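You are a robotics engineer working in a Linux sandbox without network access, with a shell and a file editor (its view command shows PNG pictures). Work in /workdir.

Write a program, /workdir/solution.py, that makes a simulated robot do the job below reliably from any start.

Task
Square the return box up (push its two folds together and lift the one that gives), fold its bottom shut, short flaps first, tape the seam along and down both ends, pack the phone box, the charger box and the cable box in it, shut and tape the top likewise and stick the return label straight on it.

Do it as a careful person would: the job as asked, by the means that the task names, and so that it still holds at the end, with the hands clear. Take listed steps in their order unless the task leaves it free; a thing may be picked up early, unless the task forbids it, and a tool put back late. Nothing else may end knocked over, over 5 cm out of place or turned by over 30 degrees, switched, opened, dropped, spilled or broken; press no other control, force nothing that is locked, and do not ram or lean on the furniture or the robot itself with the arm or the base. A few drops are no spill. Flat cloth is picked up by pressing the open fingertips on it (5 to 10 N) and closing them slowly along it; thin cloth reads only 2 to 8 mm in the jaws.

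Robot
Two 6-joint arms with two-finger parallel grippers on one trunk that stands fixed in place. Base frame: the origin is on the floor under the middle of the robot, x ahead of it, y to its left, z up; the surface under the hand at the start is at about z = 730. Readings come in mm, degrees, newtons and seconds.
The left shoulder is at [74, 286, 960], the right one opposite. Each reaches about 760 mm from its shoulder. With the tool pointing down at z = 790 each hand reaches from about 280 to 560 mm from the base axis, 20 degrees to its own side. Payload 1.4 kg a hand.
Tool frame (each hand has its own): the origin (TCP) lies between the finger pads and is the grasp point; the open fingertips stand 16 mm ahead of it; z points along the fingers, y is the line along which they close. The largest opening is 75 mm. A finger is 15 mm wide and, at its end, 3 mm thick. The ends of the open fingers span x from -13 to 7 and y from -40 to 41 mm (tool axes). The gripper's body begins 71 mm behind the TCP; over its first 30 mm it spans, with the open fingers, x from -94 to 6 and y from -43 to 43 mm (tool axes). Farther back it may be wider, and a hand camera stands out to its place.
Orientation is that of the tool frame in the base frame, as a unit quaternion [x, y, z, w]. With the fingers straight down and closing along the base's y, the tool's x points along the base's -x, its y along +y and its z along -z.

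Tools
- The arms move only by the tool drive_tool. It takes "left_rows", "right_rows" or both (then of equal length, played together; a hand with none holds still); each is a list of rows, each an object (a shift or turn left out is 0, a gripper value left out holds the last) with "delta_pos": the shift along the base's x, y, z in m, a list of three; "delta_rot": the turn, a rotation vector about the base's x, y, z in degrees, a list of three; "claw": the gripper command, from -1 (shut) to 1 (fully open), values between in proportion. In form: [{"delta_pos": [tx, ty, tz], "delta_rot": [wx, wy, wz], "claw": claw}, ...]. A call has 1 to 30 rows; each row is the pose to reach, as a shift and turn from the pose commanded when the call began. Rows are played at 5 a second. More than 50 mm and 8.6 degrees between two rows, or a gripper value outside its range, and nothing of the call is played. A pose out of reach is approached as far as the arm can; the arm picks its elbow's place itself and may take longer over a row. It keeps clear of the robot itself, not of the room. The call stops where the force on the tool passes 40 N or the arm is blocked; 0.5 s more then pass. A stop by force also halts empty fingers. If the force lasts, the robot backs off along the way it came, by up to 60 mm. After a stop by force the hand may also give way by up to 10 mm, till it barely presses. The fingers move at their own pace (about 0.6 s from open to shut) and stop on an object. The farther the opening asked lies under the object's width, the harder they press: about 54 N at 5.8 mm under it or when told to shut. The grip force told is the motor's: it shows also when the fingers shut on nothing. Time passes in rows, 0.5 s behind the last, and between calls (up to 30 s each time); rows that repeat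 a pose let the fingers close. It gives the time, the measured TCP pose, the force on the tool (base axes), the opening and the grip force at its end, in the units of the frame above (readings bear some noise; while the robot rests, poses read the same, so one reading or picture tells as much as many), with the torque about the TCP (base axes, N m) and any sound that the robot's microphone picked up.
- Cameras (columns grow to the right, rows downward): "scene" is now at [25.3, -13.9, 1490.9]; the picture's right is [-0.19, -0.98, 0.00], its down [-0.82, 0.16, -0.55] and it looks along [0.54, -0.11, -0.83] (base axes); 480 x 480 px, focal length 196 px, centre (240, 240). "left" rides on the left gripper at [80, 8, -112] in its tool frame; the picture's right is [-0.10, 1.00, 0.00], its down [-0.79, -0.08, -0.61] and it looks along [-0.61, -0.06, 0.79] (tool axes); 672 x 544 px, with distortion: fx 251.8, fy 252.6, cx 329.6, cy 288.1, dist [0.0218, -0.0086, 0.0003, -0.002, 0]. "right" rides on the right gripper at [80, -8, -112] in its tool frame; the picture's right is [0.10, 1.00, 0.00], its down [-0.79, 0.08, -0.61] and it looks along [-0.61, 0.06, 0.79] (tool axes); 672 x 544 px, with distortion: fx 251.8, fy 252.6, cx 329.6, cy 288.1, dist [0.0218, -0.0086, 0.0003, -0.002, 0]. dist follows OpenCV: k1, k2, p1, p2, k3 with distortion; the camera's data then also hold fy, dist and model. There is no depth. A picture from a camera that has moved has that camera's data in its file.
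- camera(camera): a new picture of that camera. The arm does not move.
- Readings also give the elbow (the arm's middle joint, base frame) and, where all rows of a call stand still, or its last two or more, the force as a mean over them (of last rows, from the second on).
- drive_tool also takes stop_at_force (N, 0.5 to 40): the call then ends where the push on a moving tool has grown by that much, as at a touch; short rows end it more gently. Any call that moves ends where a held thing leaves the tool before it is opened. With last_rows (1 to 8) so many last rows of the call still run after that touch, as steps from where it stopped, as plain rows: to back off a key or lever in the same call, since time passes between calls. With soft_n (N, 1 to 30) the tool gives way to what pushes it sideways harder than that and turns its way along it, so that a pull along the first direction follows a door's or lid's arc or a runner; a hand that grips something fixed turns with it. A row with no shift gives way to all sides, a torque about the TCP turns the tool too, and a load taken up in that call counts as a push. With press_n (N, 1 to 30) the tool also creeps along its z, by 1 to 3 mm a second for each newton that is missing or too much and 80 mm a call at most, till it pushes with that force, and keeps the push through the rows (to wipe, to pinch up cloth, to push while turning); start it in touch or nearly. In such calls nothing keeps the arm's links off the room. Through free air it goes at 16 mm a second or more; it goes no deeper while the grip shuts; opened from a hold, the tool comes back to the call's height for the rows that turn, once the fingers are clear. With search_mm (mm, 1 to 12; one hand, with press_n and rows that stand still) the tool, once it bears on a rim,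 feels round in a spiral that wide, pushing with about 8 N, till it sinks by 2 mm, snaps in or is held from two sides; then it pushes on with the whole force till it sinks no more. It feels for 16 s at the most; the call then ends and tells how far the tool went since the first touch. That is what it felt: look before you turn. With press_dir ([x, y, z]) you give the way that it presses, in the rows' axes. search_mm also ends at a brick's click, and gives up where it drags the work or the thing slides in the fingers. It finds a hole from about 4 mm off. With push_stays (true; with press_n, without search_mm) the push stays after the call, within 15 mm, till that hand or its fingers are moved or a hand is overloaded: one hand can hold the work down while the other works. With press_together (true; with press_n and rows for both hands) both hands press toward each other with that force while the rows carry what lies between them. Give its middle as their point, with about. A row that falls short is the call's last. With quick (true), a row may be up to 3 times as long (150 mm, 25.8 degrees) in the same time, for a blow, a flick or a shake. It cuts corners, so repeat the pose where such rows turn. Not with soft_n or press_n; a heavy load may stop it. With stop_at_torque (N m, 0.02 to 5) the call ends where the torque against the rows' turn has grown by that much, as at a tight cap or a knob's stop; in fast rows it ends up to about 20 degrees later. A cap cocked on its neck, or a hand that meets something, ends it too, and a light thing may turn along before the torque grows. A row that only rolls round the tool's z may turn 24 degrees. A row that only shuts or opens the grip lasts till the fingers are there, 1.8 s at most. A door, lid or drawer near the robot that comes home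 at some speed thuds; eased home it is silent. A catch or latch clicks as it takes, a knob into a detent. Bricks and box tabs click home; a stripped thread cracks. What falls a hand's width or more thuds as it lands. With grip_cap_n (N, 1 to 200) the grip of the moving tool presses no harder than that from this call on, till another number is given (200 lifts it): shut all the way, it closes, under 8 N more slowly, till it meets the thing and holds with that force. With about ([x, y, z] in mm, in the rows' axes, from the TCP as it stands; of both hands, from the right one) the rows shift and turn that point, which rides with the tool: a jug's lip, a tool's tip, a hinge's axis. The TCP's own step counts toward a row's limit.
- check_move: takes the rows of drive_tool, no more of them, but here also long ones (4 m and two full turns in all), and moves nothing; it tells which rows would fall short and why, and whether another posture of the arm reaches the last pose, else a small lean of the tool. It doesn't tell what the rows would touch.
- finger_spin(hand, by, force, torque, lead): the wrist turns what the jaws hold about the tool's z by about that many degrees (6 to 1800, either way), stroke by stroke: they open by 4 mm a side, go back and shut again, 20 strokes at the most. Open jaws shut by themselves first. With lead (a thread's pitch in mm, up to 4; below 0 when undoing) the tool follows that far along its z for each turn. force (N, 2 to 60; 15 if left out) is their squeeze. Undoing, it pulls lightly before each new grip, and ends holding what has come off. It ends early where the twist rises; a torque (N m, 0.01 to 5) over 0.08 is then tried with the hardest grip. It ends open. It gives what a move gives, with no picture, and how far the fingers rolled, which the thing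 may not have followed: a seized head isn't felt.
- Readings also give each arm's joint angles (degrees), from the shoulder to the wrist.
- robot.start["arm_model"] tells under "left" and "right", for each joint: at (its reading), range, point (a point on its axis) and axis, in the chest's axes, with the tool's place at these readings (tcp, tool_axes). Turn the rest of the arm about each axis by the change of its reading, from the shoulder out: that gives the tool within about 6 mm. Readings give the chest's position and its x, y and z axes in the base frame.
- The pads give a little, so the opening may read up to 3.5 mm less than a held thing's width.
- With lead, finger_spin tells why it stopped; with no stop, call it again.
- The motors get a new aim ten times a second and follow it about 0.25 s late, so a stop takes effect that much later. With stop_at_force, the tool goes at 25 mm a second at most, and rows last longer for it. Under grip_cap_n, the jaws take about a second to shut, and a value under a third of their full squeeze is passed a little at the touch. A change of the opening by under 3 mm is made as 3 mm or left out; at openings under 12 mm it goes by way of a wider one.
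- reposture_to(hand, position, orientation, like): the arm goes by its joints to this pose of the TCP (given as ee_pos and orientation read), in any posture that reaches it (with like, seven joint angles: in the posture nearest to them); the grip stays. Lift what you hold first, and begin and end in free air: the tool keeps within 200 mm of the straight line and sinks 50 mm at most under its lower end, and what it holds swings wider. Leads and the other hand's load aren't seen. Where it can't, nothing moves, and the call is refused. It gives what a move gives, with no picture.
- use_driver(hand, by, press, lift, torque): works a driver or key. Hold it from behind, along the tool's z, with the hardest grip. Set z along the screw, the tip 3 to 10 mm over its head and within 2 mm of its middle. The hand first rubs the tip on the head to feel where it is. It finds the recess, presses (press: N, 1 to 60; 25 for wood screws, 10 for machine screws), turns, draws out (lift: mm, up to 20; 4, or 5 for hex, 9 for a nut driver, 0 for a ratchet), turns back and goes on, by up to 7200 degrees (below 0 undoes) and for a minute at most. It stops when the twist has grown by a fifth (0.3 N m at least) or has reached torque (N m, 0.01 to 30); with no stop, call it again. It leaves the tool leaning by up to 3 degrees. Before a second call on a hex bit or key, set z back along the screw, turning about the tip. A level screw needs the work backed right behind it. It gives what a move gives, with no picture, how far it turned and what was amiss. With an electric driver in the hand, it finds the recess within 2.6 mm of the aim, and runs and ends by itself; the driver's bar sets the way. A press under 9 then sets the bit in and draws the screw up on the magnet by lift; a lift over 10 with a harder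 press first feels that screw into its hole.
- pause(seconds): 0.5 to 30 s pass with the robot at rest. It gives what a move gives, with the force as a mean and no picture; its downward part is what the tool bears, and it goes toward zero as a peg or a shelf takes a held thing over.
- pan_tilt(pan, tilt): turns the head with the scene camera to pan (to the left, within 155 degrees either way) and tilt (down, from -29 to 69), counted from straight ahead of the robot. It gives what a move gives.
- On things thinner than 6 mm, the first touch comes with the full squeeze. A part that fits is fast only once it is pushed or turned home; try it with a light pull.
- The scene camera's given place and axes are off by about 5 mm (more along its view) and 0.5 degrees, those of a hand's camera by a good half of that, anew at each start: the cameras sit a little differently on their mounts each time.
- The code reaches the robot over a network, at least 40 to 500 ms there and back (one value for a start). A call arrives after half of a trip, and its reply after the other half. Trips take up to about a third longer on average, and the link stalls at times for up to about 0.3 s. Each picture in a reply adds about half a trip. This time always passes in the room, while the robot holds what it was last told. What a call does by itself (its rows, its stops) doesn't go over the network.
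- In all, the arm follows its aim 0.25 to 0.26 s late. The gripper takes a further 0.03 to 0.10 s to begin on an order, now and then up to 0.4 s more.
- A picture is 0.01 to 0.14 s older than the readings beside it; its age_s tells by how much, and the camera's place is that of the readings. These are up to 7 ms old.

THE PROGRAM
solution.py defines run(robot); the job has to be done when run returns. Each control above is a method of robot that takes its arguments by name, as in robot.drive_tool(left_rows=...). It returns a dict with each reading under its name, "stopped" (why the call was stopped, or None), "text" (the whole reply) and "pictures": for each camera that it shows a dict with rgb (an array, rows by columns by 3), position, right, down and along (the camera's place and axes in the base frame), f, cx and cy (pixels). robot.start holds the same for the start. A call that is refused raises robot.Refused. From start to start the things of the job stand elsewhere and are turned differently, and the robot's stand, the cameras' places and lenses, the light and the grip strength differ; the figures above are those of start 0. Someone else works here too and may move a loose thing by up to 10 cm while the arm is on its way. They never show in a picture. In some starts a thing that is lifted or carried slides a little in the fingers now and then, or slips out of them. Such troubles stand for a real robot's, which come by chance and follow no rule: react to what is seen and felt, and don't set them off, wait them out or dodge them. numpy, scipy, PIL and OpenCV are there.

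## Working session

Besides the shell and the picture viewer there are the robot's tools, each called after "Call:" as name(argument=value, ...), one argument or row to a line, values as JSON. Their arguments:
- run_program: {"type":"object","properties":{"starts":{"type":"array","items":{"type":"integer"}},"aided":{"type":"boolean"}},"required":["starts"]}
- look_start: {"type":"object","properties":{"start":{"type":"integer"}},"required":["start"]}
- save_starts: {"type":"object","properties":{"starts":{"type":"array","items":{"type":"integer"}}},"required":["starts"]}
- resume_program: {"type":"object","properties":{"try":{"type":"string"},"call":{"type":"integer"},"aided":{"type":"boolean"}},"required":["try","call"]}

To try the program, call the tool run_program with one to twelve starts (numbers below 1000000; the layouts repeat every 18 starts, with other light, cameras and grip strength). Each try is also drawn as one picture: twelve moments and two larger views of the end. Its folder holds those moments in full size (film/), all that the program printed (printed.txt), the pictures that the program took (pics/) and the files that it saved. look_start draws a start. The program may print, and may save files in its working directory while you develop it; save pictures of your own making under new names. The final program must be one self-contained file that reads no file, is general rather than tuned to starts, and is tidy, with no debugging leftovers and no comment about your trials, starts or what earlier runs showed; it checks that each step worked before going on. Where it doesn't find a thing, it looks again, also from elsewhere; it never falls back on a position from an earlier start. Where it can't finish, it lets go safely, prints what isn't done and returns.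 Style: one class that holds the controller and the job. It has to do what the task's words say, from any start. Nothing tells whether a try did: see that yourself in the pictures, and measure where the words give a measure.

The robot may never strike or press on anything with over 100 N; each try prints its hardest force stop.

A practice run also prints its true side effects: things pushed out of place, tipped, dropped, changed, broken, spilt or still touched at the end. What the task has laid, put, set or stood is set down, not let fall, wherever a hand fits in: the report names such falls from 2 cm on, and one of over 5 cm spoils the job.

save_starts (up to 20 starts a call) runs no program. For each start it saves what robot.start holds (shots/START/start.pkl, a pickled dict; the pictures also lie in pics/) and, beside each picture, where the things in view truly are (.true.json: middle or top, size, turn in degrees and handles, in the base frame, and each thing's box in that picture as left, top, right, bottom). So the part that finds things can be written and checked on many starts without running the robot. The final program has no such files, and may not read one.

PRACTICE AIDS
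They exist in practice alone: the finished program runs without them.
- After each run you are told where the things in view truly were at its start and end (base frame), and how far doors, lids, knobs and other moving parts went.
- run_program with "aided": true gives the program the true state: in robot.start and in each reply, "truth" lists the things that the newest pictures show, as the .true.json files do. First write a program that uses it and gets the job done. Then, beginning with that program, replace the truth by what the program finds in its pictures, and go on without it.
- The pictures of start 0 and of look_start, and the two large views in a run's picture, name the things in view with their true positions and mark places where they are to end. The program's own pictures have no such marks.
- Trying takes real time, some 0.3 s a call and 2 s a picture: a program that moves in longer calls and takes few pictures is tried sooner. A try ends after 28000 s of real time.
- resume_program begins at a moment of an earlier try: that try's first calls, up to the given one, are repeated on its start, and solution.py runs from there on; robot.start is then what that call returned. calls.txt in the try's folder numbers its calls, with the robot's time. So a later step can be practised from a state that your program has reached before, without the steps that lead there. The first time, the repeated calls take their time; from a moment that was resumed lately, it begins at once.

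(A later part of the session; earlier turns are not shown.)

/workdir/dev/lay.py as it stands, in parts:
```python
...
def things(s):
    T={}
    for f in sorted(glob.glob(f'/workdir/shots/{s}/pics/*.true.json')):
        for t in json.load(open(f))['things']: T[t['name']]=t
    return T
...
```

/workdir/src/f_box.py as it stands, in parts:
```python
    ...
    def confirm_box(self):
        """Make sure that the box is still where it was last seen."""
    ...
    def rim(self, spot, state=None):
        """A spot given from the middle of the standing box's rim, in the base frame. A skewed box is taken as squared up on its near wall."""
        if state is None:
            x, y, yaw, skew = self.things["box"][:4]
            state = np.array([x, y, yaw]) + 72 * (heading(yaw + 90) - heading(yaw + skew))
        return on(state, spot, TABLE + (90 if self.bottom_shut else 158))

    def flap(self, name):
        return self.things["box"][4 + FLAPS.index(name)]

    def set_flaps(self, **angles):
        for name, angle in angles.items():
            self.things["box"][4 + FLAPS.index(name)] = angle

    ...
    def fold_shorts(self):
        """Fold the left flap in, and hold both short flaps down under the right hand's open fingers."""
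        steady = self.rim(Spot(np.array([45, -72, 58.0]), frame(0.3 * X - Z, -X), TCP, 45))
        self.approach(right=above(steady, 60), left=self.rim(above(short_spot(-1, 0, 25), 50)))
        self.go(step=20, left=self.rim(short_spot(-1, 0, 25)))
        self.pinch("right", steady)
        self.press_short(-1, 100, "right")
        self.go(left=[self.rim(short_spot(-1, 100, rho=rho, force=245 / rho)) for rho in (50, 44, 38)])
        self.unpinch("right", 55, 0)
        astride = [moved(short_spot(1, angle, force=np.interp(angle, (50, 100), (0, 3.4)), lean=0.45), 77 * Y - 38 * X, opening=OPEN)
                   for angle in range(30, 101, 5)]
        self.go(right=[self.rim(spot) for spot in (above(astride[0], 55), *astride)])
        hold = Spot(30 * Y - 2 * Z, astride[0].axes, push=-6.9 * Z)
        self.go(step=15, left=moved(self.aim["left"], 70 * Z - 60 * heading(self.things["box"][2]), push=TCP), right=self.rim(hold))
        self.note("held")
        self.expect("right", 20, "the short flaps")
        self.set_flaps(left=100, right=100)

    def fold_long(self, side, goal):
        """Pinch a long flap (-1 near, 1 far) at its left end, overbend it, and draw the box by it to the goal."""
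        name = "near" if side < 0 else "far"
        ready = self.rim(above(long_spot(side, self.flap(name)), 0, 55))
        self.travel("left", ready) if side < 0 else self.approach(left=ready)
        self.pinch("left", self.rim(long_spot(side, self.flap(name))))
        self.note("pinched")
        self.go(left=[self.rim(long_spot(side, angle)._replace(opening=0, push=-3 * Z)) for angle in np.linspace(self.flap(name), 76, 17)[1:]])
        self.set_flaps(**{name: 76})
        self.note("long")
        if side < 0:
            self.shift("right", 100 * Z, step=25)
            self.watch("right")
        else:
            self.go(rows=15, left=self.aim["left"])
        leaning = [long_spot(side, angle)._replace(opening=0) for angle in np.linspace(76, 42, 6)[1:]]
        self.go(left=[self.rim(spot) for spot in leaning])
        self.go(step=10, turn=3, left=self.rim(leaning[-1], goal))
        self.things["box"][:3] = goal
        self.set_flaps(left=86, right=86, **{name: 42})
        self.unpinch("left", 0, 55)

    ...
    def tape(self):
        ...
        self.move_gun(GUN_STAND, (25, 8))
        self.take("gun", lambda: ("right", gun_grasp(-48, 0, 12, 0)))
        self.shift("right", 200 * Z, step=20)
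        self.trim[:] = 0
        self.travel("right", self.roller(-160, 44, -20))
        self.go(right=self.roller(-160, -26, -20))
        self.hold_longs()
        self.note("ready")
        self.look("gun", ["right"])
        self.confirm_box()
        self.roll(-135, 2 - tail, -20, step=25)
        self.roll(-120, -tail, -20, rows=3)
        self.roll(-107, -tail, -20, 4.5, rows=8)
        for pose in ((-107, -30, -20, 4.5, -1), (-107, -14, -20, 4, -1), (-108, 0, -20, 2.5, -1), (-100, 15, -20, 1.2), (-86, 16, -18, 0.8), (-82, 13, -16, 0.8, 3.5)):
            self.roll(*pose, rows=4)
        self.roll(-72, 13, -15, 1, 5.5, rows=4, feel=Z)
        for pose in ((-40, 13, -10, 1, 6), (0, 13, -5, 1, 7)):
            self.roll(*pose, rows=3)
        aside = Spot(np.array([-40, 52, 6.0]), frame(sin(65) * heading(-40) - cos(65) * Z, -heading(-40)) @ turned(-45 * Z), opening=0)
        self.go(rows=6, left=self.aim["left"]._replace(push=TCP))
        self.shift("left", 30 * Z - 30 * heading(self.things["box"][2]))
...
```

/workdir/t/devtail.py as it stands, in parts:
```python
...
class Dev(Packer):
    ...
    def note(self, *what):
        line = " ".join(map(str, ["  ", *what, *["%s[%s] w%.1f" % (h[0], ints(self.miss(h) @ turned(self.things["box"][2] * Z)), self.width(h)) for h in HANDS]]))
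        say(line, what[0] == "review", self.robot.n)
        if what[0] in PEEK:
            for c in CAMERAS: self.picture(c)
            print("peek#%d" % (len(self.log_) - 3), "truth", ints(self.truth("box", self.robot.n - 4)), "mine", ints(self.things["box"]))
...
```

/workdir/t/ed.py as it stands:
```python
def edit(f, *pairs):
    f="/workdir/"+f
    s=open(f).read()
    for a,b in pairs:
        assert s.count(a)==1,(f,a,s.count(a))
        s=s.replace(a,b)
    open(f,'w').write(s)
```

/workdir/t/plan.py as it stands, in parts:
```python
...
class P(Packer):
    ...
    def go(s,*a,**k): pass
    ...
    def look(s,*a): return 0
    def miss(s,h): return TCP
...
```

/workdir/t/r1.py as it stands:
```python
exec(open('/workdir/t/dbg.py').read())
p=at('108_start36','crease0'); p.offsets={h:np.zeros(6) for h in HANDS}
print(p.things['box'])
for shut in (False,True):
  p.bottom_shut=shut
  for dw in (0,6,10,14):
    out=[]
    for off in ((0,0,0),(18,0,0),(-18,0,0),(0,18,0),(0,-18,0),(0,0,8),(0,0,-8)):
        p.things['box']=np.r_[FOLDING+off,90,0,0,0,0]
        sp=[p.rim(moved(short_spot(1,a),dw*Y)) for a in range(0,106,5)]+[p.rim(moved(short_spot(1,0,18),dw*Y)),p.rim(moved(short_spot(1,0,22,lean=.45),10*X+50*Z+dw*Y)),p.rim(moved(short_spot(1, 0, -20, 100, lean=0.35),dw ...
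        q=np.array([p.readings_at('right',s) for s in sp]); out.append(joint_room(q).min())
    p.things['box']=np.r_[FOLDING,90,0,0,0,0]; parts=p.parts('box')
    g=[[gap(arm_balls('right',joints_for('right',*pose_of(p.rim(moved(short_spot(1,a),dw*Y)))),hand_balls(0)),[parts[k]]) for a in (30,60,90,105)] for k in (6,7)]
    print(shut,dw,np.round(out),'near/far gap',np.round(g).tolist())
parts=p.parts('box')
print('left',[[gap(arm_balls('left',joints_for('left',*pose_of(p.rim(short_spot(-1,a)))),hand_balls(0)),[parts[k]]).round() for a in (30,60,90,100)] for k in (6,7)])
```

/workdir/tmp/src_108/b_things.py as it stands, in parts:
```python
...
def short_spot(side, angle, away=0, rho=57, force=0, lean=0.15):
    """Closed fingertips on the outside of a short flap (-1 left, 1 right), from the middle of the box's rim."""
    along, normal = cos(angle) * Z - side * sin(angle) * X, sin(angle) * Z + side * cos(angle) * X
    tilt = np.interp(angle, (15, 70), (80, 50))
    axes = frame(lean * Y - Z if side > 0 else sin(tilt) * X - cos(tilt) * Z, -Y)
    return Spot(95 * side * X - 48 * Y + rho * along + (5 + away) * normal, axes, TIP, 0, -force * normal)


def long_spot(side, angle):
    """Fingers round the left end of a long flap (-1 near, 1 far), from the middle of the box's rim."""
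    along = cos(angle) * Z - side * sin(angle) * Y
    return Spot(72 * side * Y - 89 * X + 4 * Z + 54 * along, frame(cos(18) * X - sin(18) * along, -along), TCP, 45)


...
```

```bash
cd /workdir; cat > t/e1.py <<'E'
from ed import edit
edit('src/b_things.py',('95 * side * X - 48 * Y','95 * side * X - 42 * Y'))
edit('src/f_box.py',('77 * Y - 38 * X','71 * Y - 38 * X'),
('''        self.set_flaps(**{name: 76})
        self.note("long")
''','''        self.note("long")
        if np.linalg.norm(self.miss("left")) > 20:
            self.go(rows=6, left=self.rim(long_spot(side, self.flap(name))._replace(opening=0)))
            raise RuntimeError(f"the {name} flap does not fold in")
        self.set_flaps(**{name: 76})
'''),
('''        self.look("gun", ["right"])
        self.confirm_box()
''','''        self.look("gun", ["right"])
        if np.linalg.norm(self.things["gun"][:3]) > 10 or np.linalg.norm(self.things["gun"][3:]) > 6:
            raise RuntimeError("the tape gun has slid in the fingers")
        self.confirm_box()
'''))
E
PYTHONPATH=t python3 t/e1.py; cd t; sed -i "s/^print('left',/print('left',[joint_room(p.readings_at('left',p.rim(short_spot(-1,a)))).round() for a in (0,30,60,90,100)],/" r1.py; python3 r1.py | tail -1; time python3 plan.py 'range(18)' 2>&1 | tail -20; cd ..; ./mk s1
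```

```text
left [np.float64(22.0), np.float64(35.0), np.float64(39.0), np.float64(40.0), np.float64(40.0)] [[np.float64(19.0), np.float64(19.0), np.float64(19.0), np.float64(19.0)], [np.float64(52.0), np.float64(28.0), np.float64(21.0), np.float64(21.0)]]
0 ph 330 210 180; ch 465 210 90; ca 555 225 90; slide box 17 [ 425 -140  -90] room 49 r8  t6
1 ph 330 210 180; ch 330 300 180; slide box 17 [ 425 -140  -86] room 57 l15 r0  t4
2 ch 330 300 60; slide box 17 [ 425 -140 -125] room 102 r8 slide box 17 [ 425 -140  -86] room 78 l15 r8  t5
3 ph 330 210 0; ch 465 210 90; ca 555 225 270; slide box 17 [ 425 -140 -119] room 30 r8 slide box 17 [ 425 -140  -86] room 65 l15 r8  t6
4 ph 330 240 180; ch 465 210 270; ca 525 285 300; slide box 17 [ 425 -140  -86] room 28 l8 r8  t7
5 ph 330 210 180; ch 465 210 90; slide cable 17 [491   1 -82] room 27 r22 ca 555 225 90; slide box 17 [ 425 -140  -72] room 30 r8 slide box 17 [ 425 -140  -86] room 83 l8 r8  t6
6 ph 330 210 0; ch 465 210 90; ca 555 225 90; slide box 17 [ 425 -140  -94] room 48 r8 slide box 17 [ 425 -140  -86] room 78 l8 r8  t6
7 ph 330 210 180; ch 465 210 90; ca 555 225 90; slide box 17 [ 425 -140 -106] room 30 r8 slide box 17 [ 425 -140  -86] room 33 l8 r8  t6
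8 ph 330 210 180; ch 465 210 90; ca 555 225 90; slide box 17 [ 425 -140 -109] room 22 r8 slide box 17 [ 425 -140  -86] room 27 l8 r8  t6
9 ph 330 210 0; ch 465 210 270; ca 345 300 0; slide box 17 [ 425 -140  -95] room 85 r8 slide box 17 [ 425 -140  -86] room 72 l8 r8  t6
10 ph 330 210 0; ch 465 210 90; ca 555 225 90; slide box 9 [ 387 -237 -122] room 33 r8 slide box 17 [ 425 -140  -86] room 27 l22 r8  t7
11 ph 330 210 0; ch 465 210 90; ca 555 225 90; slide box 17 [ 425 -140  -98] room 71 r8 slide box 17 [ 425 -140  -86] room 88 l8 r8  t6
12 ph 330 210 180; ch 465 210 90; ca 555 225 90; slide box 17 [ 425 -140 -103] room 17 r8 slide box 17 [ 425 -140  -86] room 37 l8 r8  t6
13 ph 330 210 180; ch 465 210 90; ca 555 225 90; slide box 17 [ 425 -140 -116] room 35 r8 slide box 17 [ 425 -140  -86] room 39 l15 r8  t6
14 ph 330 210 180; ch 465 210 90; ca 555 225 90; slide box 17 [ 425 -140  -77] room 28 r8 slide box 17 [ 425 -140  -86] room 56 l8 r8  t5
15 ph 330 210 180; ch 465 210 90; ca 555 225 270; slide box 9 [ 438 -209 -172] room 50 r8 slide box 9 [ 401 -174 -172] room 38 r8 slide box 17 [ 425 -140 -122] room 22 l15 r8 slide box 17 [ 425 -140  -86] room 26 l15 r8  t9
16 ph 330 210 180; ch 480 210 180; ca 330 300 0; slide box 17 [ 425 -140  -86] room 35 l22 r8  t5
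17 ph 330 240 90; ch 420 210 90; ca 525 195 0; slide box 17 [ 425 -140 -138] room 23 r8 slide box 17 [ 425 -140  -88] room 24 l15 r8  t5
1912 solution.py
real	1m50.259s
user	1m48.821s
sys	0m0.402s
```

Call:
run_program(
  starts=[19,9,10,11,12,13,14,15,16,17,23,22],
  aided=true,
)

```text
start 19: the program ran to its end; ended at 1436 s after 737 calls; force stops 0; side effects: none; picture: runs/110_start19/film.png
truly, at the start (base frame, mm): return box middle [358.0, -168.0, 732.0], turned -122.0 degrees; phone box middle [478.0, 89.0, 745.0], turned -159.0 degrees; return box inside top [325.0, -147.0, 803.0], turned -122.0 degrees; charger box middle [328.0, 98.0, 747.0], turned -152.0 degrees; cable box middle [525.0, 236.0, 743.0], turned -3.0 degrees; return label middle [622.0, 25.0, 805.0], turned -89.0 degrees; return box left bottom flap middle [306.0, -106.0, 738.0], turned to 0.0 degrees (shut 90.0, open 0.0); return box front bottom flap middle [289.0, -125.0, 732.0], turned to 0.0 degrees (shut 90.0, open 0.0); return box left wall middle [371.0, -147.0, 738.0], turned to 2.0 degrees (shut 90.0, open 0.0); return box back bottom flap middle [215.0, -243.0, 741.0], turned to 0.0 degrees (shut 90.0, open 0.0); return box back wall middle [283.0, -286.0, 741.0], turned to 178.0 degrees (shut 90.0, open 0.0); return box left top flap middle [437.0, -188.0, 738.0], turned to 0.0 degrees (shut 90.0, open 0.0); return box front top flap middle [427.0, -211.0, 732.0], turned to 0.0 degrees (shut 90.0, open 0.0); return box back top flap middle [352.0, -330.0, 741.0], turned to 0.0 degrees (shut 90.0, open 0.0)
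truly, at the end (base frame, mm): return box middle [467.0, -135.0, 777.0], turned -36.0 degrees; return label middle [444.0, -181.0, 825.0], turned -127.0 degrees; red tape gun middle [467.0, -551.0, 759.0], turned -10.0 degrees; return box back top flap middle [403.0, -222.0, 823.0], turned to 89.8 degrees (shut 90.0, open 0.0); return box back wall middle [382.0, -251.0, 777.0], turned to 90.2 degrees (shut 90.0, open 0.0)
truly, parts that move: return box left bottom flap turns from 90 (shut) to 0 (open) degrees: 0 at the start, 0 to 117.5 on the way, 89.7 at the end; return box front bottom flap turns from 90 (shut) to 0 (open) degrees: 0 at the start, -0.5 to 90.3 on the way, 90 at the end; return box left wall turns from 90 (shut) to 0 (open) degrees: 2 at the start, 2 to 135 on the way, 89.8 at the end; return box back bottom flap turns from 90 (shut) to 0 (open) degrees: 0 at the start, -28.2 to 90.2 on the way, 90 at the end; return box back wall turns from 90 (shut) to 0 (open) degrees: 178 at the start, 45 to 178 on the way, 90.2 at the end; return box left top flap turns from 90 (shut) to 0 (open) degrees: 0 at the start, 0 to 103.3 on the way, 89.7 at the end; return box front top flap turns from 90 (shut) to 0 (open) degrees: 0 at the start, -21.1 to 90 on the way, 89.8 at the end; return box back top flap turns from 90 (shut) to 0 (open) degrees: 0 at the start, -10.7 to 90.2 on the way, 89.8 at the end
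@ survey0 0 gauge [ 1.2 -2.   0.3] share 0.86
@ square_up0 53 look#25 gun  461 -551 -10 | err -5 -7 0 | exp 6 14 0 | 0.84 116
@ stand_up0 149 @ crease0 167 @ seal0 236 @ lay_down0 301 @ stand_up1 319 look#64 box  488 -128 -77 90 -2 1 -1 2 | err 21 2 12 180 -2 1 -2 2 | exp -1 0 1 | 0.97 69
@ phone0 337 @ charger0 354 @ cable0 371 @ crease1 388 @ seal1 474 @ peel_label0 538 look#114 box  430 -170 -44 90 90 90 90 90 | err 0 -1 0 0 0 0 0 0 | exp 5 -40 -4 | 0.67 253
TROUBLE 660 RuntimeError('the box does not slide to its place') ['peel_label:1601', 'bring_box:1212', 'slide:1063']
   review 0.90 s 90 90 90 90 90; l[0 1 0] w22.1 r[1 0 2] w22.1
@ peel_label1 676 @ lay_label0 692 @ press_label0 705 @ put_gun_back0 721 The box is folded, packed, taped and labelled.
end 737 t1436 cpu 62 pics 167 12:07:38 12:46:54

start 9: the program ran to its end; ended at 165 s after 80 calls; force stops 0; side effects: wc charger is still touched; picture: runs/110_start9/film.png
truly, at the start (base frame, mm): return box middle [480.0, -131.0, 732.0], turned -95.0 degrees; phone box middle [460.0, 148.0, 745.0], turned 1.0 degrees; return box inside top [441.0, -127.0, 803.0], turned -95.0 degrees; charger box middle [629.0, 312.0, 747.0], turned -69.0 degrees; cable box middle [613.0, 15.0, 743.0], turned 1.0 degrees; return label middle [598.0, 151.0, 805.0], turned -103.0 degrees; return box left bottom flap middle [406.0, -98.0, 738.0], turned to 0.0 degrees (shut 90.0, open 0.0); return box front bottom flap middle [399.0, -123.0, 732.0], turned to 0.0 degrees (shut 90.0, open 0.0); return box left wall middle [483.0, -106.0, 738.0], turned to 2.0 degrees (shut 90.0, open 0.0); return box back bottom flap middle [387.0, -262.0, 741.0], turned to 0.0 degrees (shut 90.0, open 0.0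); return box back wall middle [467.0, -270.0, 741.0], turned to 178.0 degrees (shut 90.0, open 0.0); return box left top flap middle [560.0, -113.0, 738.0], turned to 0.0 degrees (shut 90.0, open 0.0); return box front top flap middle [561.0, -138.0, 732.0], turned to 0.0 degrees (shut 90.0, open 0.0); label feeder middle [623.0, 145.0, 767.0], turned -103.0 degrees; return box back top flap middle [548.0, -277.0, 741.0], turned to 0.0 degrees (shut 90.0, open 0.0)
truly, at the end (base frame, mm): phone box middle [331.0, 207.0, 745.0], turned 0.0 degrees; return box inside top [441.0, -127.0, 803.0], turned -95.0 degrees; charger box middle [628.0, 312.0, 747.0], turned -70.0 degrees; cable box middle [613.0, 15.0, 743.0], turned 1.0 degrees; return label middle [598.0, 151.0, 805.0], turned -103.0 degrees; label feeder middle [623.0, 145.0, 767.0], turned -103.0 degrees; return box left top flap middle [560.0, -113.0, 738.0], turned to 0.0 degrees (shut 90.0, open 0.0); return box left wall middle [483.0, -106.0, 738.0], turned to 2.0 degrees (shut 90.0, open 0.0)
truly, parts that move: return box left bottom flap turns from 90 (shut) to 0 (open) degrees: 0 at the start, 0 to 0 on the way, 0 at the end; return box front bottom flap turns from 90 (shut) to 0 (open) degrees: 0 at the start, 0 to 0 on the way, 0 at the end; return box left wall turns from 90 (shut) to 0 (open) degrees: 2 at the start, 2 to 2 on the way, 2 at the end; return box back bottom flap turns from 90 (shut) to 0 (open) degrees: 0 at the start, 0 to 0 on the way, 0 at the end; return box back wall turns from 90 (shut) to 0 (open) degrees: 178 at the start, 178 to 178 on the way, 178 at the end; return box left top flap turns from 90 (shut) to 0 (open) degrees: 0 at the start, 0 to 0 on the way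, 0 at the end; return box front top flap turns from 90 (shut) to 0 (open) degrees: 0 at the start, 0 to 0 on the way, 0 at the end; return box back top flap turns from 90 (shut) to 0 (open) degrees: 0 at the start, 0 to 0 on the way, 0 at the end
@ survey0 0 gauge [ 1.3 -0.9  0.2] share 0.89
  r = _umath_linalg.det(a, signature=signature)
TROUBLE 72 LinAlgError('SVD did not converge') ['turn_of:82', 'scipy.spatial.transform._rotation.Rotation.from_matrix:1159', 'svd:1862', '_raise_linalgerror_svd_nonconvergence:172']
TROUBLE 76 RuntimeError('no free way for the right hand') ['park:664', 'assume:660', 'travel:648', 'route:639']
@ square_up1 76 TROUBLE 76 ValueError('cannot convert float NaN to integer') ['take:986', 'travel:648', 'route:618', 'between:616']
TROUBLE 80 RuntimeError('no free way for the right hand') ['park:664', 'assume:660', 'travel:648', 'route:639']
@ square_up2 80 TROUBLE 80 ValueError('cannot convert float NaN to integer') ['take:986', 'travel:648', 'route:618', 'between:616']
ERR 80 KeyboardInterrupt() [('script', 1912), ('work', 1696), ('attempt', 1891)]
end 80 t165 cpu 21 pics 18 12:08:18 12:13:00

start 10: the program ran to its end; ended at 277 s after 145 calls; force stops 0; side effects: none; picture: runs/110_start10/film.png
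truly, at the start (base frame, mm): phone box middle [496.0, 140.0, 745.0], turned -58.0 degrees; return box inside top [352.0, -255.0, 803.0], turned -122.0 degrees; charger box middle [420.0, -50.0, 747.0], turned -134.0 degrees; cable box middle [717.0, 56.0, 743.0], turned 158.0 degrees; return label middle [626.0, -78.0, 805.0], turned -107.0 degrees; return box left bottom flap middle [333.0, -213.0, 738.0], turned to 0.0 degrees (shut 90.0, open 0.0); return box front bottom flap middle [317.0, -233.0, 732.0], turned to 0.0 degrees (shut 90.0, open 0.0); return box left wall middle [399.0, -254.0, 738.0], turned to 2.0 degrees (shut 90.0, open 0.0); return box back bottom flap middle [242.0, -351.0, 741.0], turned to 0.0 degrees (shut 90.0, open 0.0); return box back wall middle [311.0, -394.0, 741.0], turned to 178.0 degrees (shut 90.0, open 0.0); return box left top flap middle [465.0, -295.0, 738.0], turned to 0.0 degrees (shut 90.0, open 0.0); return box front top flap middle [455.0, -319.0, 732.0], turned to 0.0 degrees (shut 90.0, open 0.0); return box back top flap middle [380.0, -437.0, 741.0], turned to 0.0 degrees (shut 90.0, open 0.0); label feeder middle [651.0, -86.0, 767.0], turned -107.0 degrees
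truly, at the end (base frame, mm): return box middle [386.0, -276.0, 732.0], turned -122.0 degrees; phone box middle [328.0, 210.0, 745.0], turned 0.0 degrees; return box inside top [352.0, -255.0, 803.0], turned -122.0 degrees; charger box middle [463.0, 206.0, 747.0], turned 90.0 degrees; cable box middle [717.0, 56.0, 743.0], turned 158.0 degrees; return label middle [626.0, -78.0, 805.0], turned -107.0 degrees; return box back top flap middle [380.0, -437.0, 741.0], turned to 0.0 degrees (shut 90.0, open 0.0); return box back wall middle [311.0, -394.0, 741.0], turned to 178.0 degrees (shut 90.0, open 0.0); return box back bottom flap middle [242.0, -351.0, 741.0], turned to 0.0 degrees (shut 90.0, open 0.0); return box front top flap middle [455.0, -319.0, 732.0], turned to 0.0 degrees (shut 90.0, open 0.0); return box left top flap middle [465.0, -295.0, 738.0], turned to 0.0 degrees (shut 90.0, open 0.0); return box left wall middle [399.0, -254.0, 738.0], turned to 2.0 degrees (shut 90.0, open 0.0); return box front bottom flap middle [317.0, -233.0, 732.0], turned to 0.0 degrees (shut 90.0, open 0.0); return box left bottom flap middle [333.0, -213.0, 738.0], turned to 0.0 degrees (shut 90.0, open 0.0); red tape gun middle [558.0, -683.0, 759.0], turned -5.0 degrees
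truly, parts that move: return box left bottom flap turns from 90 (shut) to 0 (open) degrees: 0 at the start, 0 to 0 on the way, 0 at the end; return box front bottom flap turns from 90 (shut) to 0 (open) degrees: 0 at the start, 0 to 0 on the way, 0 at the end; return box left wall turns from 90 (shut) to 0 (open) degrees: 2 at the start, 2 to 2 on the way, 2 at the end; return box back bottom flap turns from 90 (shut) to 0 (open) degrees: 0 at the start, 0 to 0 on the way, 0 at the end; return box back wall turns from 90 (shut) to 0 (open) degrees: 178 at the start, 178 to 178 on the way, 178 at the end; return box left top flap turns from 90 (shut) to 0 (open) degrees: 0 at the start, 0 to 0 on the way, 0 at the end; return box front top flap turns from 90 (shut) to 0 (open) degrees: 0 at the start, 0 to 0 on the way, 0 at the end; return box back top flap turns from 90 (shut) to 0 (open) degrees: 0 at the start, 0 to 0 on the way, 0 at the end
@ survey0 0 gauge [-1.1 -1.9  0.2] share 0.89
@ square_up0 53 TROUBLE 81 RuntimeError('no hand can slide the cable') ['clear_table:1157', 'bring_near:1146', 'slide:1039', 'plan_slide:1091']
   review 0.85 l 2 0 0 0 0; 0.82 l 2 0 0 0 0; l[-1 -2 1] w75.0 r[0 0 3] w75.0
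@ square_up1 97 TROUBLE 97 RuntimeError('no hand can slide the cable') ['clear_table:1157', 'bring_near:1146', 'slide:1039', 'plan_slide:1091']
   review 0.86 l 2 0 0 0 0; 0.83 l 2 0 0 0 0; l[-2 1 1] w75.0 r[1 0 2] w75.0
@ square_up2 113 TROUBLE 113 RuntimeError('no hand can slide the cable') ['clear_table:1157', 'bring_near:1146', 'slide:1039', 'plan_slide:1091']
   review 0.85 l 2 0 0 0 0; 0.82 l 2 0 0 0 0; l[-1 -1 0] w75.0 r[1 1 2] w75.0
@ square_up3 129 TROUBLE 129 RuntimeError('no hand can slide the cable') ['clear_table:1157', 'bring_near:1146', 'slide:1039', 'plan_slide:1091']
   review 0.87 l 2 0 0 0 0; 0.84 l 2 0 0 0 0; l[0 -1 1] w75.0 r[0 0 1] w75.0
@ square_up4 145 TROUBLE 145 RuntimeError('no hand can slide the cable') ['clear_table:1157', 'bring_near:1146', 'slide:1039', 'plan_slide:1091']
ERR 145 KeyboardInterrupt() [('script', 1912), ('work', 1696), ('attempt', 1891)]
end 145 t276 cpu 48 pics 35 12:07:38 12:15:53

start 11: the program ran to its end; ended at 1192 s after 630 calls; force stops 0; side effects: none; picture: runs/110_start11/film.png
truly, at the start (base frame, mm): return box middle [456.0, -160.0, 732.0], turned -98.0 degrees; phone box middle [369.0, 164.0, 745.0], turned -58.0 degrees; return box inside top [417.0, -155.0, 803.0], turned -98.0 degrees; charger box middle [367.0, 25.0, 747.0], turned -164.0 degrees; cable box middle [557.0, 23.0, 743.0], turned 1.0 degrees; return label middle [681.0, 8.0, 805.0], turned -88.0 degrees; return box back bottom flap middle [357.0, -288.0, 741.0], turned to 0.0 degrees (shut 90.0, open 0.0); return box front bottom flap middle [376.0, -149.0, 732.0], turned to 0.0 degrees (shut 90.0, open 0.0); return box left bottom flap middle [383.0, -125.0, 738.0], turned to 0.0 degrees (shut 90.0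, open 0.0); return box back wall middle [438.0, -299.0, 741.0], turned to 178.0 degrees (shut 90.0, open 0.0); return box left wall middle [460.0, -135.0, 738.0], turned to 2.0 degrees (shut 90.0, open 0.0); return box back top flap middle [518.0, -310.0, 741.0], turned to 0.0 degrees (shut 90.0, open 0.0); return box front top flap middle [537.0, -171.0, 732.0], turned to 0.0 degrees (shut 90.0, open 0.0); return box left top flap middle [536.0, -145.0, 738.0], turned to 0.0 degrees (shut 90.0, open 0.0)
truly, at the end (base frame, mm): return box middle [484.0, -98.0, 777.0], turned -48.0 degrees; return label middle [454.0, -134.0, 825.0], turned -139.0 degrees; red tape gun middle [510.0, -596.0, 759.0], turned -2.0 degrees; return box back top flap middle [404.0, -171.0, 823.0], turned to 90.0 degrees (shut 90.0, open 0.0)
truly, parts that move: return box back bottom flap turns from 90 (shut) to 0 (open) degrees: 0 at the start, -27.8 to 90.3 on the way, 90 at the end; return box front bottom flap turns from 90 (shut) to 0 (open) degrees: 0 at the start, -0.9 to 90.3 on the way, 90 at the end; return box left bottom flap turns from 90 (shut) to 0 (open) degrees: 0 at the start, 0 to 116.3 on the way, 89.7 at the end; return box back wall turns from 90 (shut) to 0 (open) degrees: 178 at the start, 45 to 178 on the way, 90.2 at the end; return box left wall turns from 90 (shut) to 0 (open) degrees: 2 at the start, 2 to 135 on the way, 89.8 at the end; return box back top flap turns from 90 (shut) to 0 (open) degrees: 0 at the start, -10.6 to 90.3 on the way, 90 at the end; return box front top flap turns from 90 (shut) to 0 (open) degrees: 0 at the start, -20 to 90 on the way, 90 at the end; return box left top flap turns from 90 (shut) to 0 (open) degrees: 0 at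 the start, 0 to 103.4 on the way, 89.7 at the end
@ survey0 0 gauge [-0.1 -0.5  0.1] share 0.89
@ square_up0 53 @ stand_up0 178 @ crease0 196 @ seal0 265 @ lay_down0 330 @ stand_up1 348 look#70 box  464 -133 -76 90 -1 0 0 1 | err 20 5 12 180 -1 0 -1 0 | exp 0 -1 0 | 0.98 95
@ phone0 366 @ charger0 383 @ cable0 400 @ crease1 417 @ seal1 502 @ peel_label0 567 @ lay_label0 585 @ press_label0 598 @ put_gun_back0 614 The box is folded, packed, taped and labelled.
end 630 t1192 cpu 55 pics 131 12:09:09 12:44:15

start 12: the program ran to its end; ended at 1336 s after 650 calls; force stops 0; side effects: none; picture: runs/110_start12/film.png
truly, at the start (base frame, mm): return box middle [530.0, -245.0, 732.0], turned -103.0 degrees; phone box middle [406.0, 109.0, 745.0], turned 163.0 degrees; return box inside top [492.0, -236.0, 803.0], turned -103.0 degrees; charger box middle [324.0, -121.0, 747.0], turned 32.0 degrees; cable box middle [449.0, -18.0, 743.0], turned 35.0 degrees; return label middle [642.0, 12.0, 805.0], turned -65.0 degrees; return box left bottom flap middle [460.0, -203.0, 738.0], turned to 0.0 degrees (shut 90.0, open 0.0); return box front bottom flap middle [451.0, -227.0, 732.0], turned to 0.0 degrees (shut 90.0, open 0.0); return box back bottom flap middle [420.0, -363.0, 741.0], turned to 0.0 degrees (shut 90.0, open 0.0); return box left wall middle [536.0, -220.0, 738.0], turned to 2.0 degrees (shut 90.0, open 0.0); return box back wall middle [499.0, -381.0, 741.0], turned to 178.0 degrees (shut 90.0, open 0.0); return box left top flap middle [611.0, -237.0, 738.0], turned to 0.0 degrees (shut 90.0, open 0.0); return box front top flap middle [610.0, -263.0, 732.0], turned to 0.0 degrees (shut 90.0, open 0.0)
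truly, at the end (base frame, mm): return box middle [539.0, -231.0, 777.0], turned -46.0 degrees; return label middle [506.0, -270.0, 825.0], turned -137.0 degrees; return box back top flap middle [462.0, -306.0, 823.0], turned to 90.0 degrees (shut 90.0, open 0.0); return box back wall middle [436.0, -331.0, 777.0], turned to 90.2 degrees (shut 90.0, open 0.0); return box right top flap middle [530.0, -325.0, 819.0], turned to 89.7 degrees (shut 90.0, open 0.0); return box left top flap middle [445.0, -237.0, 819.0], turned to 89.7 degrees (shut 90.0, open 0.0); return box front top flap middle [514.0, -256.0, 823.0], turned to 90.0 degrees (shut 90.0, open 0.0); return box right wall middle [555.0, -351.0, 777.0], turned to 89.8 degrees (shut 90.0, open 0.0); red tape gun middle [541.0, -628.0, 759.0], turned 9.0 degrees
truly, parts that move: return box left bottom flap turns from 90 (shut) to 0 (open) degrees: 0 at the start, 0 to 116.8 on the way, 89.7 at the end; return box front bottom flap turns from 90 (shut) to 0 (open) degrees: 0 at the start, -0.5 to 90.3 on the way, 90 at the end; return box back bottom flap turns from 90 (shut) to 0 (open) degrees: 0 at the start, -28.7 to 90.2 on the way, 90 at the end; return box left wall turns from 90 (shut) to 0 (open) degrees: 2 at the start, 2 to 135 on the way, 89.8 at the end; return box back wall turns from 90 (shut) to 0 (open) degrees: 178 at the start, 45 to 178 on the way, 90.2 at the end; return box left top flap turns from 90 (shut) to 0 (open) degrees: 0 at the start, 0 to 103.3 on the way, 89.7 at the end; return box front top flap turns from 90 (shut) to 0 (open) degrees: 0 at the start, -20.5 to 90.1 on the way, 90 at the end; return box back top flap turns from 90 (shut) to 0 (open) degrees: 0 at the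 start, -10.2 to 90.3 on the way, 90 at the end
@ survey0 0 gauge [ 1.3 -3.4  0.5] share 0.87
@ square_up0 53 @ stand_up0 181 @ crease0 199 @ seal0 268 @ lay_down0 333 @ stand_up1 351 look#70 box  475 -132 -74 90 -2 1 2 0 | err 19 5 12 180 -2 1 1 -2 | exp 1 -1 0 | 0.98 96
@ phone0 369 @ charger0 386 @ cable0 403 @ crease1 420 @ seal1 505 @ peel_label0 569 @ lay_label0 605 @ press_label0 618 @ put_gun_back0 634 The box is folded, packed, taped and labelled.
end 650 t1336 cpu 63 pics 135 12:09:12 12:45:46

start 13: the program ran to its end; ended at 1293 s after 705 calls; force stops 0; side effects: wc label is still touched; picture: runs/110_start13/film.png
truly, at the start (base frame, mm): return box middle [439.0, -209.0, 732.0], turned -116.0 degrees; phone box middle [330.0, 81.0, 745.0], turned 86.0 degrees; return box inside top [404.0, -192.0, 803.0], turned -116.0 degrees; charger box middle [511.0, 97.0, 747.0], turned 78.0 degrees; cable box middle [626.0, 123.0, 743.0], turned 175.0 degrees; return label middle [676.0, 16.0, 805.0], turned -96.0 degrees; return box back bottom flap middle [305.0, -299.0, 741.0], turned to 0.0 degrees (shut 90.0, open 0.0); return box front bottom flap middle [367.0, -173.0, 732.0], turned to 0.0 degrees (shut 90.0, open 0.0); return box left bottom flap middle [381.0, -153.0, 738.0], turned to 0.0 degrees (shut 90.0, open 0.0); return box back wall middle [377.0, -335.0, 741.0], turned to 178.0 degrees (shut 90.0, open 0.0); return box left wall middle [451.0, -187.0, 738.0], turned to 2.0 degrees (shut 90.0, open 0.0); return box left top flap middle [520.0, -221.0, 738.0], turned to 0.0 degrees (shut 90.0, open 0.0); return box back top flap middle [450.0, -371.0, 741.0], turned to 0.0 degrees (shut 90.0, open 0.0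); return box front top flap middle [512.0, -245.0, 732.0], turned to 0.0 degrees (shut 90.0, open 0.0)
truly, at the end (base frame, mm): return box middle [482.0, -100.0, 777.0], turned -48.0 degrees; return label middle [677.0, 16.0, 808.0], turned -96.0 degrees; label feeder middle [702.0, 13.0, 767.0], turned -96.0 degrees; return box front top flap middle [455.0, -124.0, 823.0], turned to 89.9 degrees (shut 90.0, open 0.0); red tape gun middle [392.0, -543.0, 759.0], turned 46.0 degrees; return box right top flap middle [469.0, -194.0, 819.0], turned to 89.7 degrees (shut 90.0, open 0.0); return box left top flap middle [388.0, -103.0, 819.0], turned to 89.7 degrees (shut 90.0, open 0.0); return box left bottom flap middle [388.0, -103.0, 735.0], turned to 89.7 degrees (shut 90.0, open 0.0); return box right wall middle [493.0, -220.0, 777.0], turned to 89.8 degrees (shut 90.0, open 0.0); return box left wall middle [364.0, -76.0, 777.0], turned to 89.8 degrees (shut 90.0, open 0.0); return box back top flap middle [402.0, -172.0, 823.0], turned to 90.0 degrees (shut 90.0, open 0.0); return box back bottom flap middle [402.0, -172.0, 732.0], turned to 90.0 degrees (shut 90.0, open 0.0); return box back wall middle [375.0, -196.0, 777.0], turned to 90.2 degrees (shut 90.0, open 0.0); box leaflet middle [770.0, -379.0, 863.0], turned -90.0 degrees
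truly, parts that move: return box back bottom flap turns from 90 (shut) to 0 (open) degrees: 0 at the start, -27.7 to 90.3 on the way, 90 at the end; return box front bottom flap turns from 90 (shut) to 0 (open) degrees: 0 at the start, -0.6 to 90.3 on the way, 90 at the end; return box left bottom flap turns from 90 (shut) to 0 (open) degrees: 0 at the start, 0 to 116.4 on the way, 89.7 at the end; return box back wall turns from 90 (shut) to 0 (open) degrees: 178 at the start, 45 to 178 on the way, 90.2 at the end; return box left wall turns from 90 (shut) to 0 (open) degrees: 2 at the start, 2 to 135 on the way, 89.8 at the end; return box left top flap turns from 90 (shut) to 0 (open) degrees: 0 at the start, 0 to 103.4 on the way, 89.7 at the end; return box back top flap turns from 90 (shut) to 0 (open) degrees: 0 at the start, -10.5 to 90.2 on the way, 90 at the end; return box front top flap turns from 90 (shut) to 0 (open) degrees: 0 at the start, -21 to 89.9 on the way, 89.9 at the end
@ survey0 0 gauge [ 1.  -1.2  0.1] share 0.87
@ square_up0 53 @ stand_up0 175 @ crease0 193 @ seal0 262 @ lay_down0 327 @ stand_up1 345 look#70 box  471 -134 -77 90 -2 1 -1 1 | err 19 3 12 180 -2 1 -2 0 | exp 1 -1 0 | 0.99 80
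@ phone0 363 @ charger0 380 @ cable0 397 @ crease1 414 @ seal1 499 @ peel_label0 564 TROUBLE 581 RuntimeError('the fingers missed the label') ['peel_label:1617']
   review 0.99 s 90 90 90 90 90; l[-1 1 0] w22.3 r[1 0 3] w74.9
@ peel_label1 597 TROUBLE 612 RuntimeError('the fingers missed the label') ['peel_label:1617']
   review 0.99 s 90 90 90 90 90; l[-1 1 1] w22.3 r[0 0 1] w74.9
@ peel_label2 628 TROUBLE 643 RuntimeError('the fingers missed the label') ['peel_label:1617']
   review 1.00 s 90 90 90 90 90; l[-1 2 0] w22.3 r[0 0 1] w74.9
@ peel_label3 659 TROUBLE 674 RuntimeError('the fingers missed the label') ['peel_label:1617']
   review 0.99 s 90 90 90 90 90; l[-1 1 1] w22.3 r[1 0 3] w74.9
@ peel_label4 690 TROUBLE 705 RuntimeError('the fingers missed the label') ['peel_label:1617']
ERR 705 KeyboardInterrupt() [('script', 1912), ('work', 1696), ('attempt', 1891)]
end 705 t1293 cpu 63 pics 173 12:08:22 12:42:52

start 14: the program ran to its end; ended at 1494 s after 762 calls; force stops 1, the hardest at 40 N; side effects: none; picture: runs/110_start14/film.png
truly, at the start (base frame, mm): return box middle [478.0, -205.0, 732.0], turned -77.0 degrees; phone box middle [526.0, 166.0, 745.0], turned 179.0 degrees; return box inside top [440.0, -214.0, 803.0], turned -77.0 degrees; charger box middle [485.0, 54.0, 747.0], turned 13.0 degrees; cable box middle [318.0, -13.0, 743.0], turned -121.0 degrees; return label middle [625.0, -10.0, 805.0], turned -90.0 degrees; return box left bottom flap middle [397.0, -198.0, 738.0], turned to 0.0 degrees (shut 90.0, open 0.0); return box front bottom flap middle [399.0, -223.0, 732.0], turned to 0.0 degrees (shut 90.0, open 0.0); return box left wall middle [473.0, -181.0, 738.0], turned to 2.0 degrees (shut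 90.0, open 0.0); return box back bottom flap middle [430.0, -360.0, 741.0], turned to 0.0 degrees (shut 90.0, open 0.0); return box back wall middle [509.0, -342.0, 741.0], turned to 178.0 degrees (shut 90.0, open 0.0); return box left top flap middle [548.0, -163.0, 738.0], turned to 0.0 degrees (shut 90.0, open 0.0); return box front top flap middle [557.0, -187.0, 732.0], turned to 0.0 degrees (shut 90.0, open 0.0); return box back top flap middle [589.0, -324.0, 741.0], turned to 0.0 degrees (shut 90.0, open 0.0); label feeder middle [651.0, -10.0, 767.0], turned -90.0 degrees
truly, at the end (base frame, mm): return box middle [471.0, -176.0, 777.0], turned -48.0 degrees; return label middle [437.0, -213.0, 825.0], turned -139.0 degrees; return box back top flap middle [391.0, -248.0, 823.0], turned to 89.9 degrees (shut 90.0, open 0.0); return box back wall middle [365.0, -272.0, 777.0], turned to 90.2 degrees (shut 90.0, open 0.0); red tape gun middle [507.0, -627.0, 759.0], turned 19.0 degrees; return box front top flap middle [445.0, -199.0, 823.0], turned to 89.9 degrees (shut 90.0, open 0.0); return box left top flap middle [377.0, -178.0, 819.0], turned to 89.7 degrees (shut 90.0, open 0.0)
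truly, parts that move: return box left bottom flap turns from 90 (shut) to 0 (open) degrees: 0 at the start, 0 to 117.1 on the way, 89.7 at the end; return box front bottom flap turns from 90 (shut) to 0 (open) degrees: 0 at the start, -2.6 to 90.3 on the way, 90 at the end; return box left wall turns from 90 (shut) to 0 (open) degrees: 2 at the start, 2 to 135 on the way, 89.8 at the end; return box back bottom flap turns from 90 (shut) to 0 (open) degrees: 0 at the start, -28.3 to 90.3 on the way, 90 at the end; return box back wall turns from 90 (shut) to 0 (open) degrees: 178 at the start, 45 to 178 on the way, 90.2 at the end; return box left top flap turns from 90 (shut) to 0 (open) degrees: 0 at the start, 0 to 103.3 on the way, 89.7 at the end; return box front top flap turns from 90 (shut) to 0 (open) degrees: 0 at the start, -19.2 to 90 on the way, 89.9 at the end; return box back top flap turns from 90 (shut) to 0 (open) degrees: 0 at the start, -10.4 to 90.2 on the way, 89.9 at the end
@ survey0 0 gauge [1.9 0.  0.3] share 0.88
@ square_up0 53   ! 60 drive_tool [('stopped', 'stopped in row 4 (left hand): the held thing left the tool; the commanded pose is now the measured one')]
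TROUBLE 62 RuntimeError('stopped in row 4 (left hand): the held thing left the tool; the commanded pose is now the measured one') ['carry:1022', 'travel:656', 'go:537', 'play:566']
   review 0.98 l 2 0 0 0 0; 0.95 l 2 0 0 0 0; l[-2 1 1] w22.1 r[0 0 3] w75.1
@ square_up1 78   ! 165 drive_tool [('stopped', 'stopped in row 2 (right hand): the force on the tool passed its limit at 40 N (the readings are from after the stop); the commanded pose is now the measured one')]
TROUBLE 167 RuntimeError('stopped in row 2 (right hand): the force on the tool passed its limit at 40 N (the readings are from after the stop); the commanded pose is now the measured one') ['square_up:1253', 'go:537', 'play:566']
   review 0.91 l 2 0 0 0 0; 0.88 l 2 0 0 0 0; l[-1 1 2] w22.1 r[0 1 2] w27.9
@ square_up2 183 @ stand_up0 217 @ crease0 235 TROUBLE 244 RuntimeError('the right hand lost the short flap') ['crease:1400', 'crease_right:1346', 'press_short:1338', 'expect:1186']
   review 1.00 s 87 -1 13 1 -1; 0.97 s 87 -1 13 0 -1; l[-2 0 1] w24.5 r[1 0 1] w22.1
@ crease1 260 look#57 box  474 -180 -53 83 0 13 3 0 | err -1 -2 0 0 0 0 4 -1 | exp 6 -32 -11 | 0.94 314
look#60 box FAIL 474 -180 -53 83 0 13 3 0 | err -1 -2 0 0 0 0 4 -1 | exp 0 0 0 | 0.50 10
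look#67 box FAIL 484 -203 -56 81 0 13 3 0 | err -1 -2 0 0 0 0 5 -1 | exp 0 0 0 | 0.55 11
@ seal0 382 @ lay_down0 447 @ stand_up1 465 look#100 box  483 -128 -77 90 -1 2 -2 1 | err 20 4 11 180 -1 2 -3 0 | exp 0 -1 1 | 1.00 71
@ phone0 483 @ charger0 500 @ cable0 517 @ crease2 534 @ seal1 618 @ peel_label0 683 @ lay_label0 717 @ press_label0 730 @ put_gun_back0 746 The box is folded, packed, taped and labelled.
end 762 t1494 cpu 81 pics 165 12:09:15 12:48:52

start 15: the program ran to its end; ended at 1575 s after 793 calls; force stops 0; side effects: none; picture: runs/110_start15/film.png
truly, at the start (base frame, mm): phone box middle [358.0, 136.0, 745.0], turned 39.0 degrees; return box inside top [514.0, -229.0, 803.0], turned -172.0 degrees; charger box middle [371.0, -51.0, 747.0], turned -147.0 degrees; cable box middle [502.0, -25.0, 743.0], turned -99.0 degrees; return label middle [607.0, 43.0, 805.0], turned -82.0 degrees; return box back wall middle [381.0, -287.0, 741.0], turned to 178.0 degrees (shut 90.0, open 0.0); return box back bottom flap middle [370.0, -206.0, 741.0], turned to 0.0 degrees (shut 90.0, open 0.0); return box back top flap middle [392.0, -367.0, 741.0], turned to 0.0 degrees (shut 90.0, open 0.0); return box front bottom flap middle [508.0, -187.0, 732.0], turned to 0.0 degrees (shut 90.0, open 0.0); return box left bottom flap middle [534.0, -188.0, 738.0], turned to 0.0 degrees (shut 90.0, open 0.0); return box left wall middle [544.0, -264.0, 738.0], turned to 2.0 degrees (shut 90.0, open 0.0); return box front top flap middle [531.0, -348.0, 732.0], turned to 0.0 degrees (shut 90.0, open 0.0); return box left top flap middle [555.0, -341.0, 738.0], turned to 0.0 degrees (shut 90.0, open 0.0); red tape gun middle [502.0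, -595.0, 759.0], turned 35.0 degrees; label feeder middle [633.0, 46.0, 767.0], turned -82.0 degrees; box leaflet middle [795.0, -344.0, 863.0], turned -90.0 degrees
truly, at the end (base frame, mm): return box middle [486.0, -151.0, 777.0], turned -47.0 degrees; return label middle [452.0, -190.0, 825.0], turned -138.0 degrees; red tape gun middle [501.0, -594.0, 759.0], turned 35.0 degrees; return box back top flap middle [408.0, -225.0, 823.0], turned to 89.8 degrees (shut 90.0, open 0.0); return box back wall middle [381.0, -249.0, 777.0], turned to 90.2 degrees (shut 90.0, open 0.0)
truly, parts that move: return box back wall turns from 90 (shut) to 0 (open) degrees: 178 at the start, 45 to 178 on the way, 90.2 at the end; return box back bottom flap turns from 90 (shut) to 0 (open) degrees: 0 at the start, -27.4 to 90.1 on the way, 90 at the end; return box back top flap turns from 90 (shut) to 0 (open) degrees: 0 at the start, -10.6 to 90.3 on the way, 89.8 at the end; return box front bottom flap turns from 90 (shut) to 0 (open) degrees: 0 at the start, -1 to 90.3 on the way, 89.9 at the end; return box left bottom flap turns from 90 (shut) to 0 (open) degrees: 0 at the start, 0 to 117.2 on the way, 89.7 at the end; return box left wall turns from 90 (shut) to 0 (open) degrees: 2 at the start, 2 to 135 on the way, 89.8 at the end; return box front top flap turns from 90 (shut) to 0 (open) degrees: 0 at the start, -20.3 to 89.9 on the way, 89.8 at the end; return box left top flap turns from 90 (shut) to 0 (open) degrees: 0 at the start, 0 to 103.4 on the way, 89.7 at the end
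@ survey0 0 gauge [0.2 1.6 0.1] share 0.89
@ square_up0 53 look#47 box  430 -30 -91 87 1 5 -3 0 | err 21 -4 12 0 1 5 -3 0 | exp -7 -8 2 | 0.94 324
@ stand_up0 212 @ crease0 230 @ seal0 300 @ lay_down0 365 @ stand_up1 383 look#80 box  482 -129 -78 90 -2 1 1 -3 | err 19 2 12 180 -2 1 0 -4 | exp 1 0 0 | 0.95 73
@ phone0 401 @ charger0 418 @ cable0 435 @ crease1 452 @ seal1 537 @ peel_label0 602 look#130 box  432 -180 -47 90 90 90 90 90 | err 0 -2 0 0 0 0 0 0 | exp 3 -30 -1 | 0.75 261
TROUBLE 716 RuntimeError('the box does not slide to its place') ['peel_label:1601', 'bring_box:1212', 'slide:1063']
   review 0.96 s 90 90 90 90 90; l[0 0 -1] w22.0 r[2 1 2] w22.0
@ peel_label1 732 @ lay_label0 748 @ press_label0 761 @ put_gun_back0 777 The box is folded, packed, taped and labelled.
end 793 t1575 cpu 75 pics 183 12:08:25 12:48:16

start 16: the program ran to its end; ended at 1339 s after 621 calls; force stops 0; side effects: none; picture: runs/110_start16/film.png
truly, at the start (base frame, mm): return box middle [408.0, -171.0, 732.0], turned -113.0 degrees; phone box middle [578.0, 235.0, 745.0], turned 169.0 degrees; return box inside top [372.0, -155.0, 803.0], turned -113.0 degrees; charger box middle [325.0, 37.0, 747.0], turned 95.0 degrees; cable box middle [493.0, 99.0, 743.0], turned -61.0 degrees; return label middle [649.0, 60.0, 805.0], turned -87.0 degrees; return box left bottom flap middle [347.0, -117.0, 738.0], turned to 0.0 degrees (shut 90.0, open 0.0); return box front bottom flap middle [334.0, -139.0, 732.0], turned to 0.0 degrees (shut 90.0, open 0.0); return box back bottom flap middle [278.0, -267.0, 741.0], turned to 0.0 degrees (shut 90.0, open 0.0); return box left wall middle [418.0, -148.0, 738.0], turned to 2.0 degrees (shut 90.0, open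 0.0); return box back wall middle [353.0, -299.0, 741.0], turned to 178.0 degrees (shut 90.0, open 0.0); return box left top flap middle [489.0, -178.0, 738.0], turned to 0.0 degrees (shut 90.0, open 0.0); return box front top flap middle [483.0, -203.0, 732.0], turned to 0.0 degrees (shut 90.0, open 0.0); return box back top flap middle [428.0, -331.0, 741.0], turned to 0.0 degrees (shut 90.0, open 0.0); red tape gun middle [514.0, -455.0, 759.0], turned 24.0 degrees
truly, at the end (base frame, mm): return box middle [483.0, -100.0, 777.0], turned -48.0 degrees; return label middle [450.0, -140.0, 825.0], turned -139.0 degrees; red tape gun middle [518.0, -451.0, 759.0], turned 24.0 degrees; return box back top flap middle [403.0, -172.0, 823.0], turned to 90.1 degrees (shut 90.0, open 0.0)
truly, parts that move: return box left bottom flap turns from 90 (shut) to 0 (open) degrees: 0 at the start, 0 to 117.1 on the way, 89.7 at the end; return box front bottom flap turns from 90 (shut) to 0 (open) degrees: 0 at the start, -1 to 90.3 on the way, 90 at the end; return box back bottom flap turns from 90 (shut) to 0 (open) degrees: 0 at the start, -27.1 to 90.3 on the way, 90 at the end; return box left wall turns from 90 (shut) to 0 (open) degrees: 2 at the start, 2 to 135 on the way, 89.8 at the end; return box back wall turns from 90 (shut) to 0 (open) degrees: 178 at the start, 45 to 178 on the way, 90.2 at the end; return box left top flap turns from 90 (shut) to 0 (open) degrees: 0 at the start, -0.3 to 103.4 on the way, 89.9 at the end; return box front top flap turns from 90 (shut) to 0 (open) degrees: 0 at the start, -22.2 to 90.3 on the way, 90.2 at the end; return box back top flap turns from 90 (shut) to 0 (open) degrees: 0 at the start, -10.3 to 90.3 on the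 way, 90.1 at the end
@ survey0 0 gauge [1.9 0.1 0.2] share 0.84
@ square_up0 53 look#17 charger  256 2 -76 | err -3 -5 -1 | exp 71 35 -9 | 1.00 38
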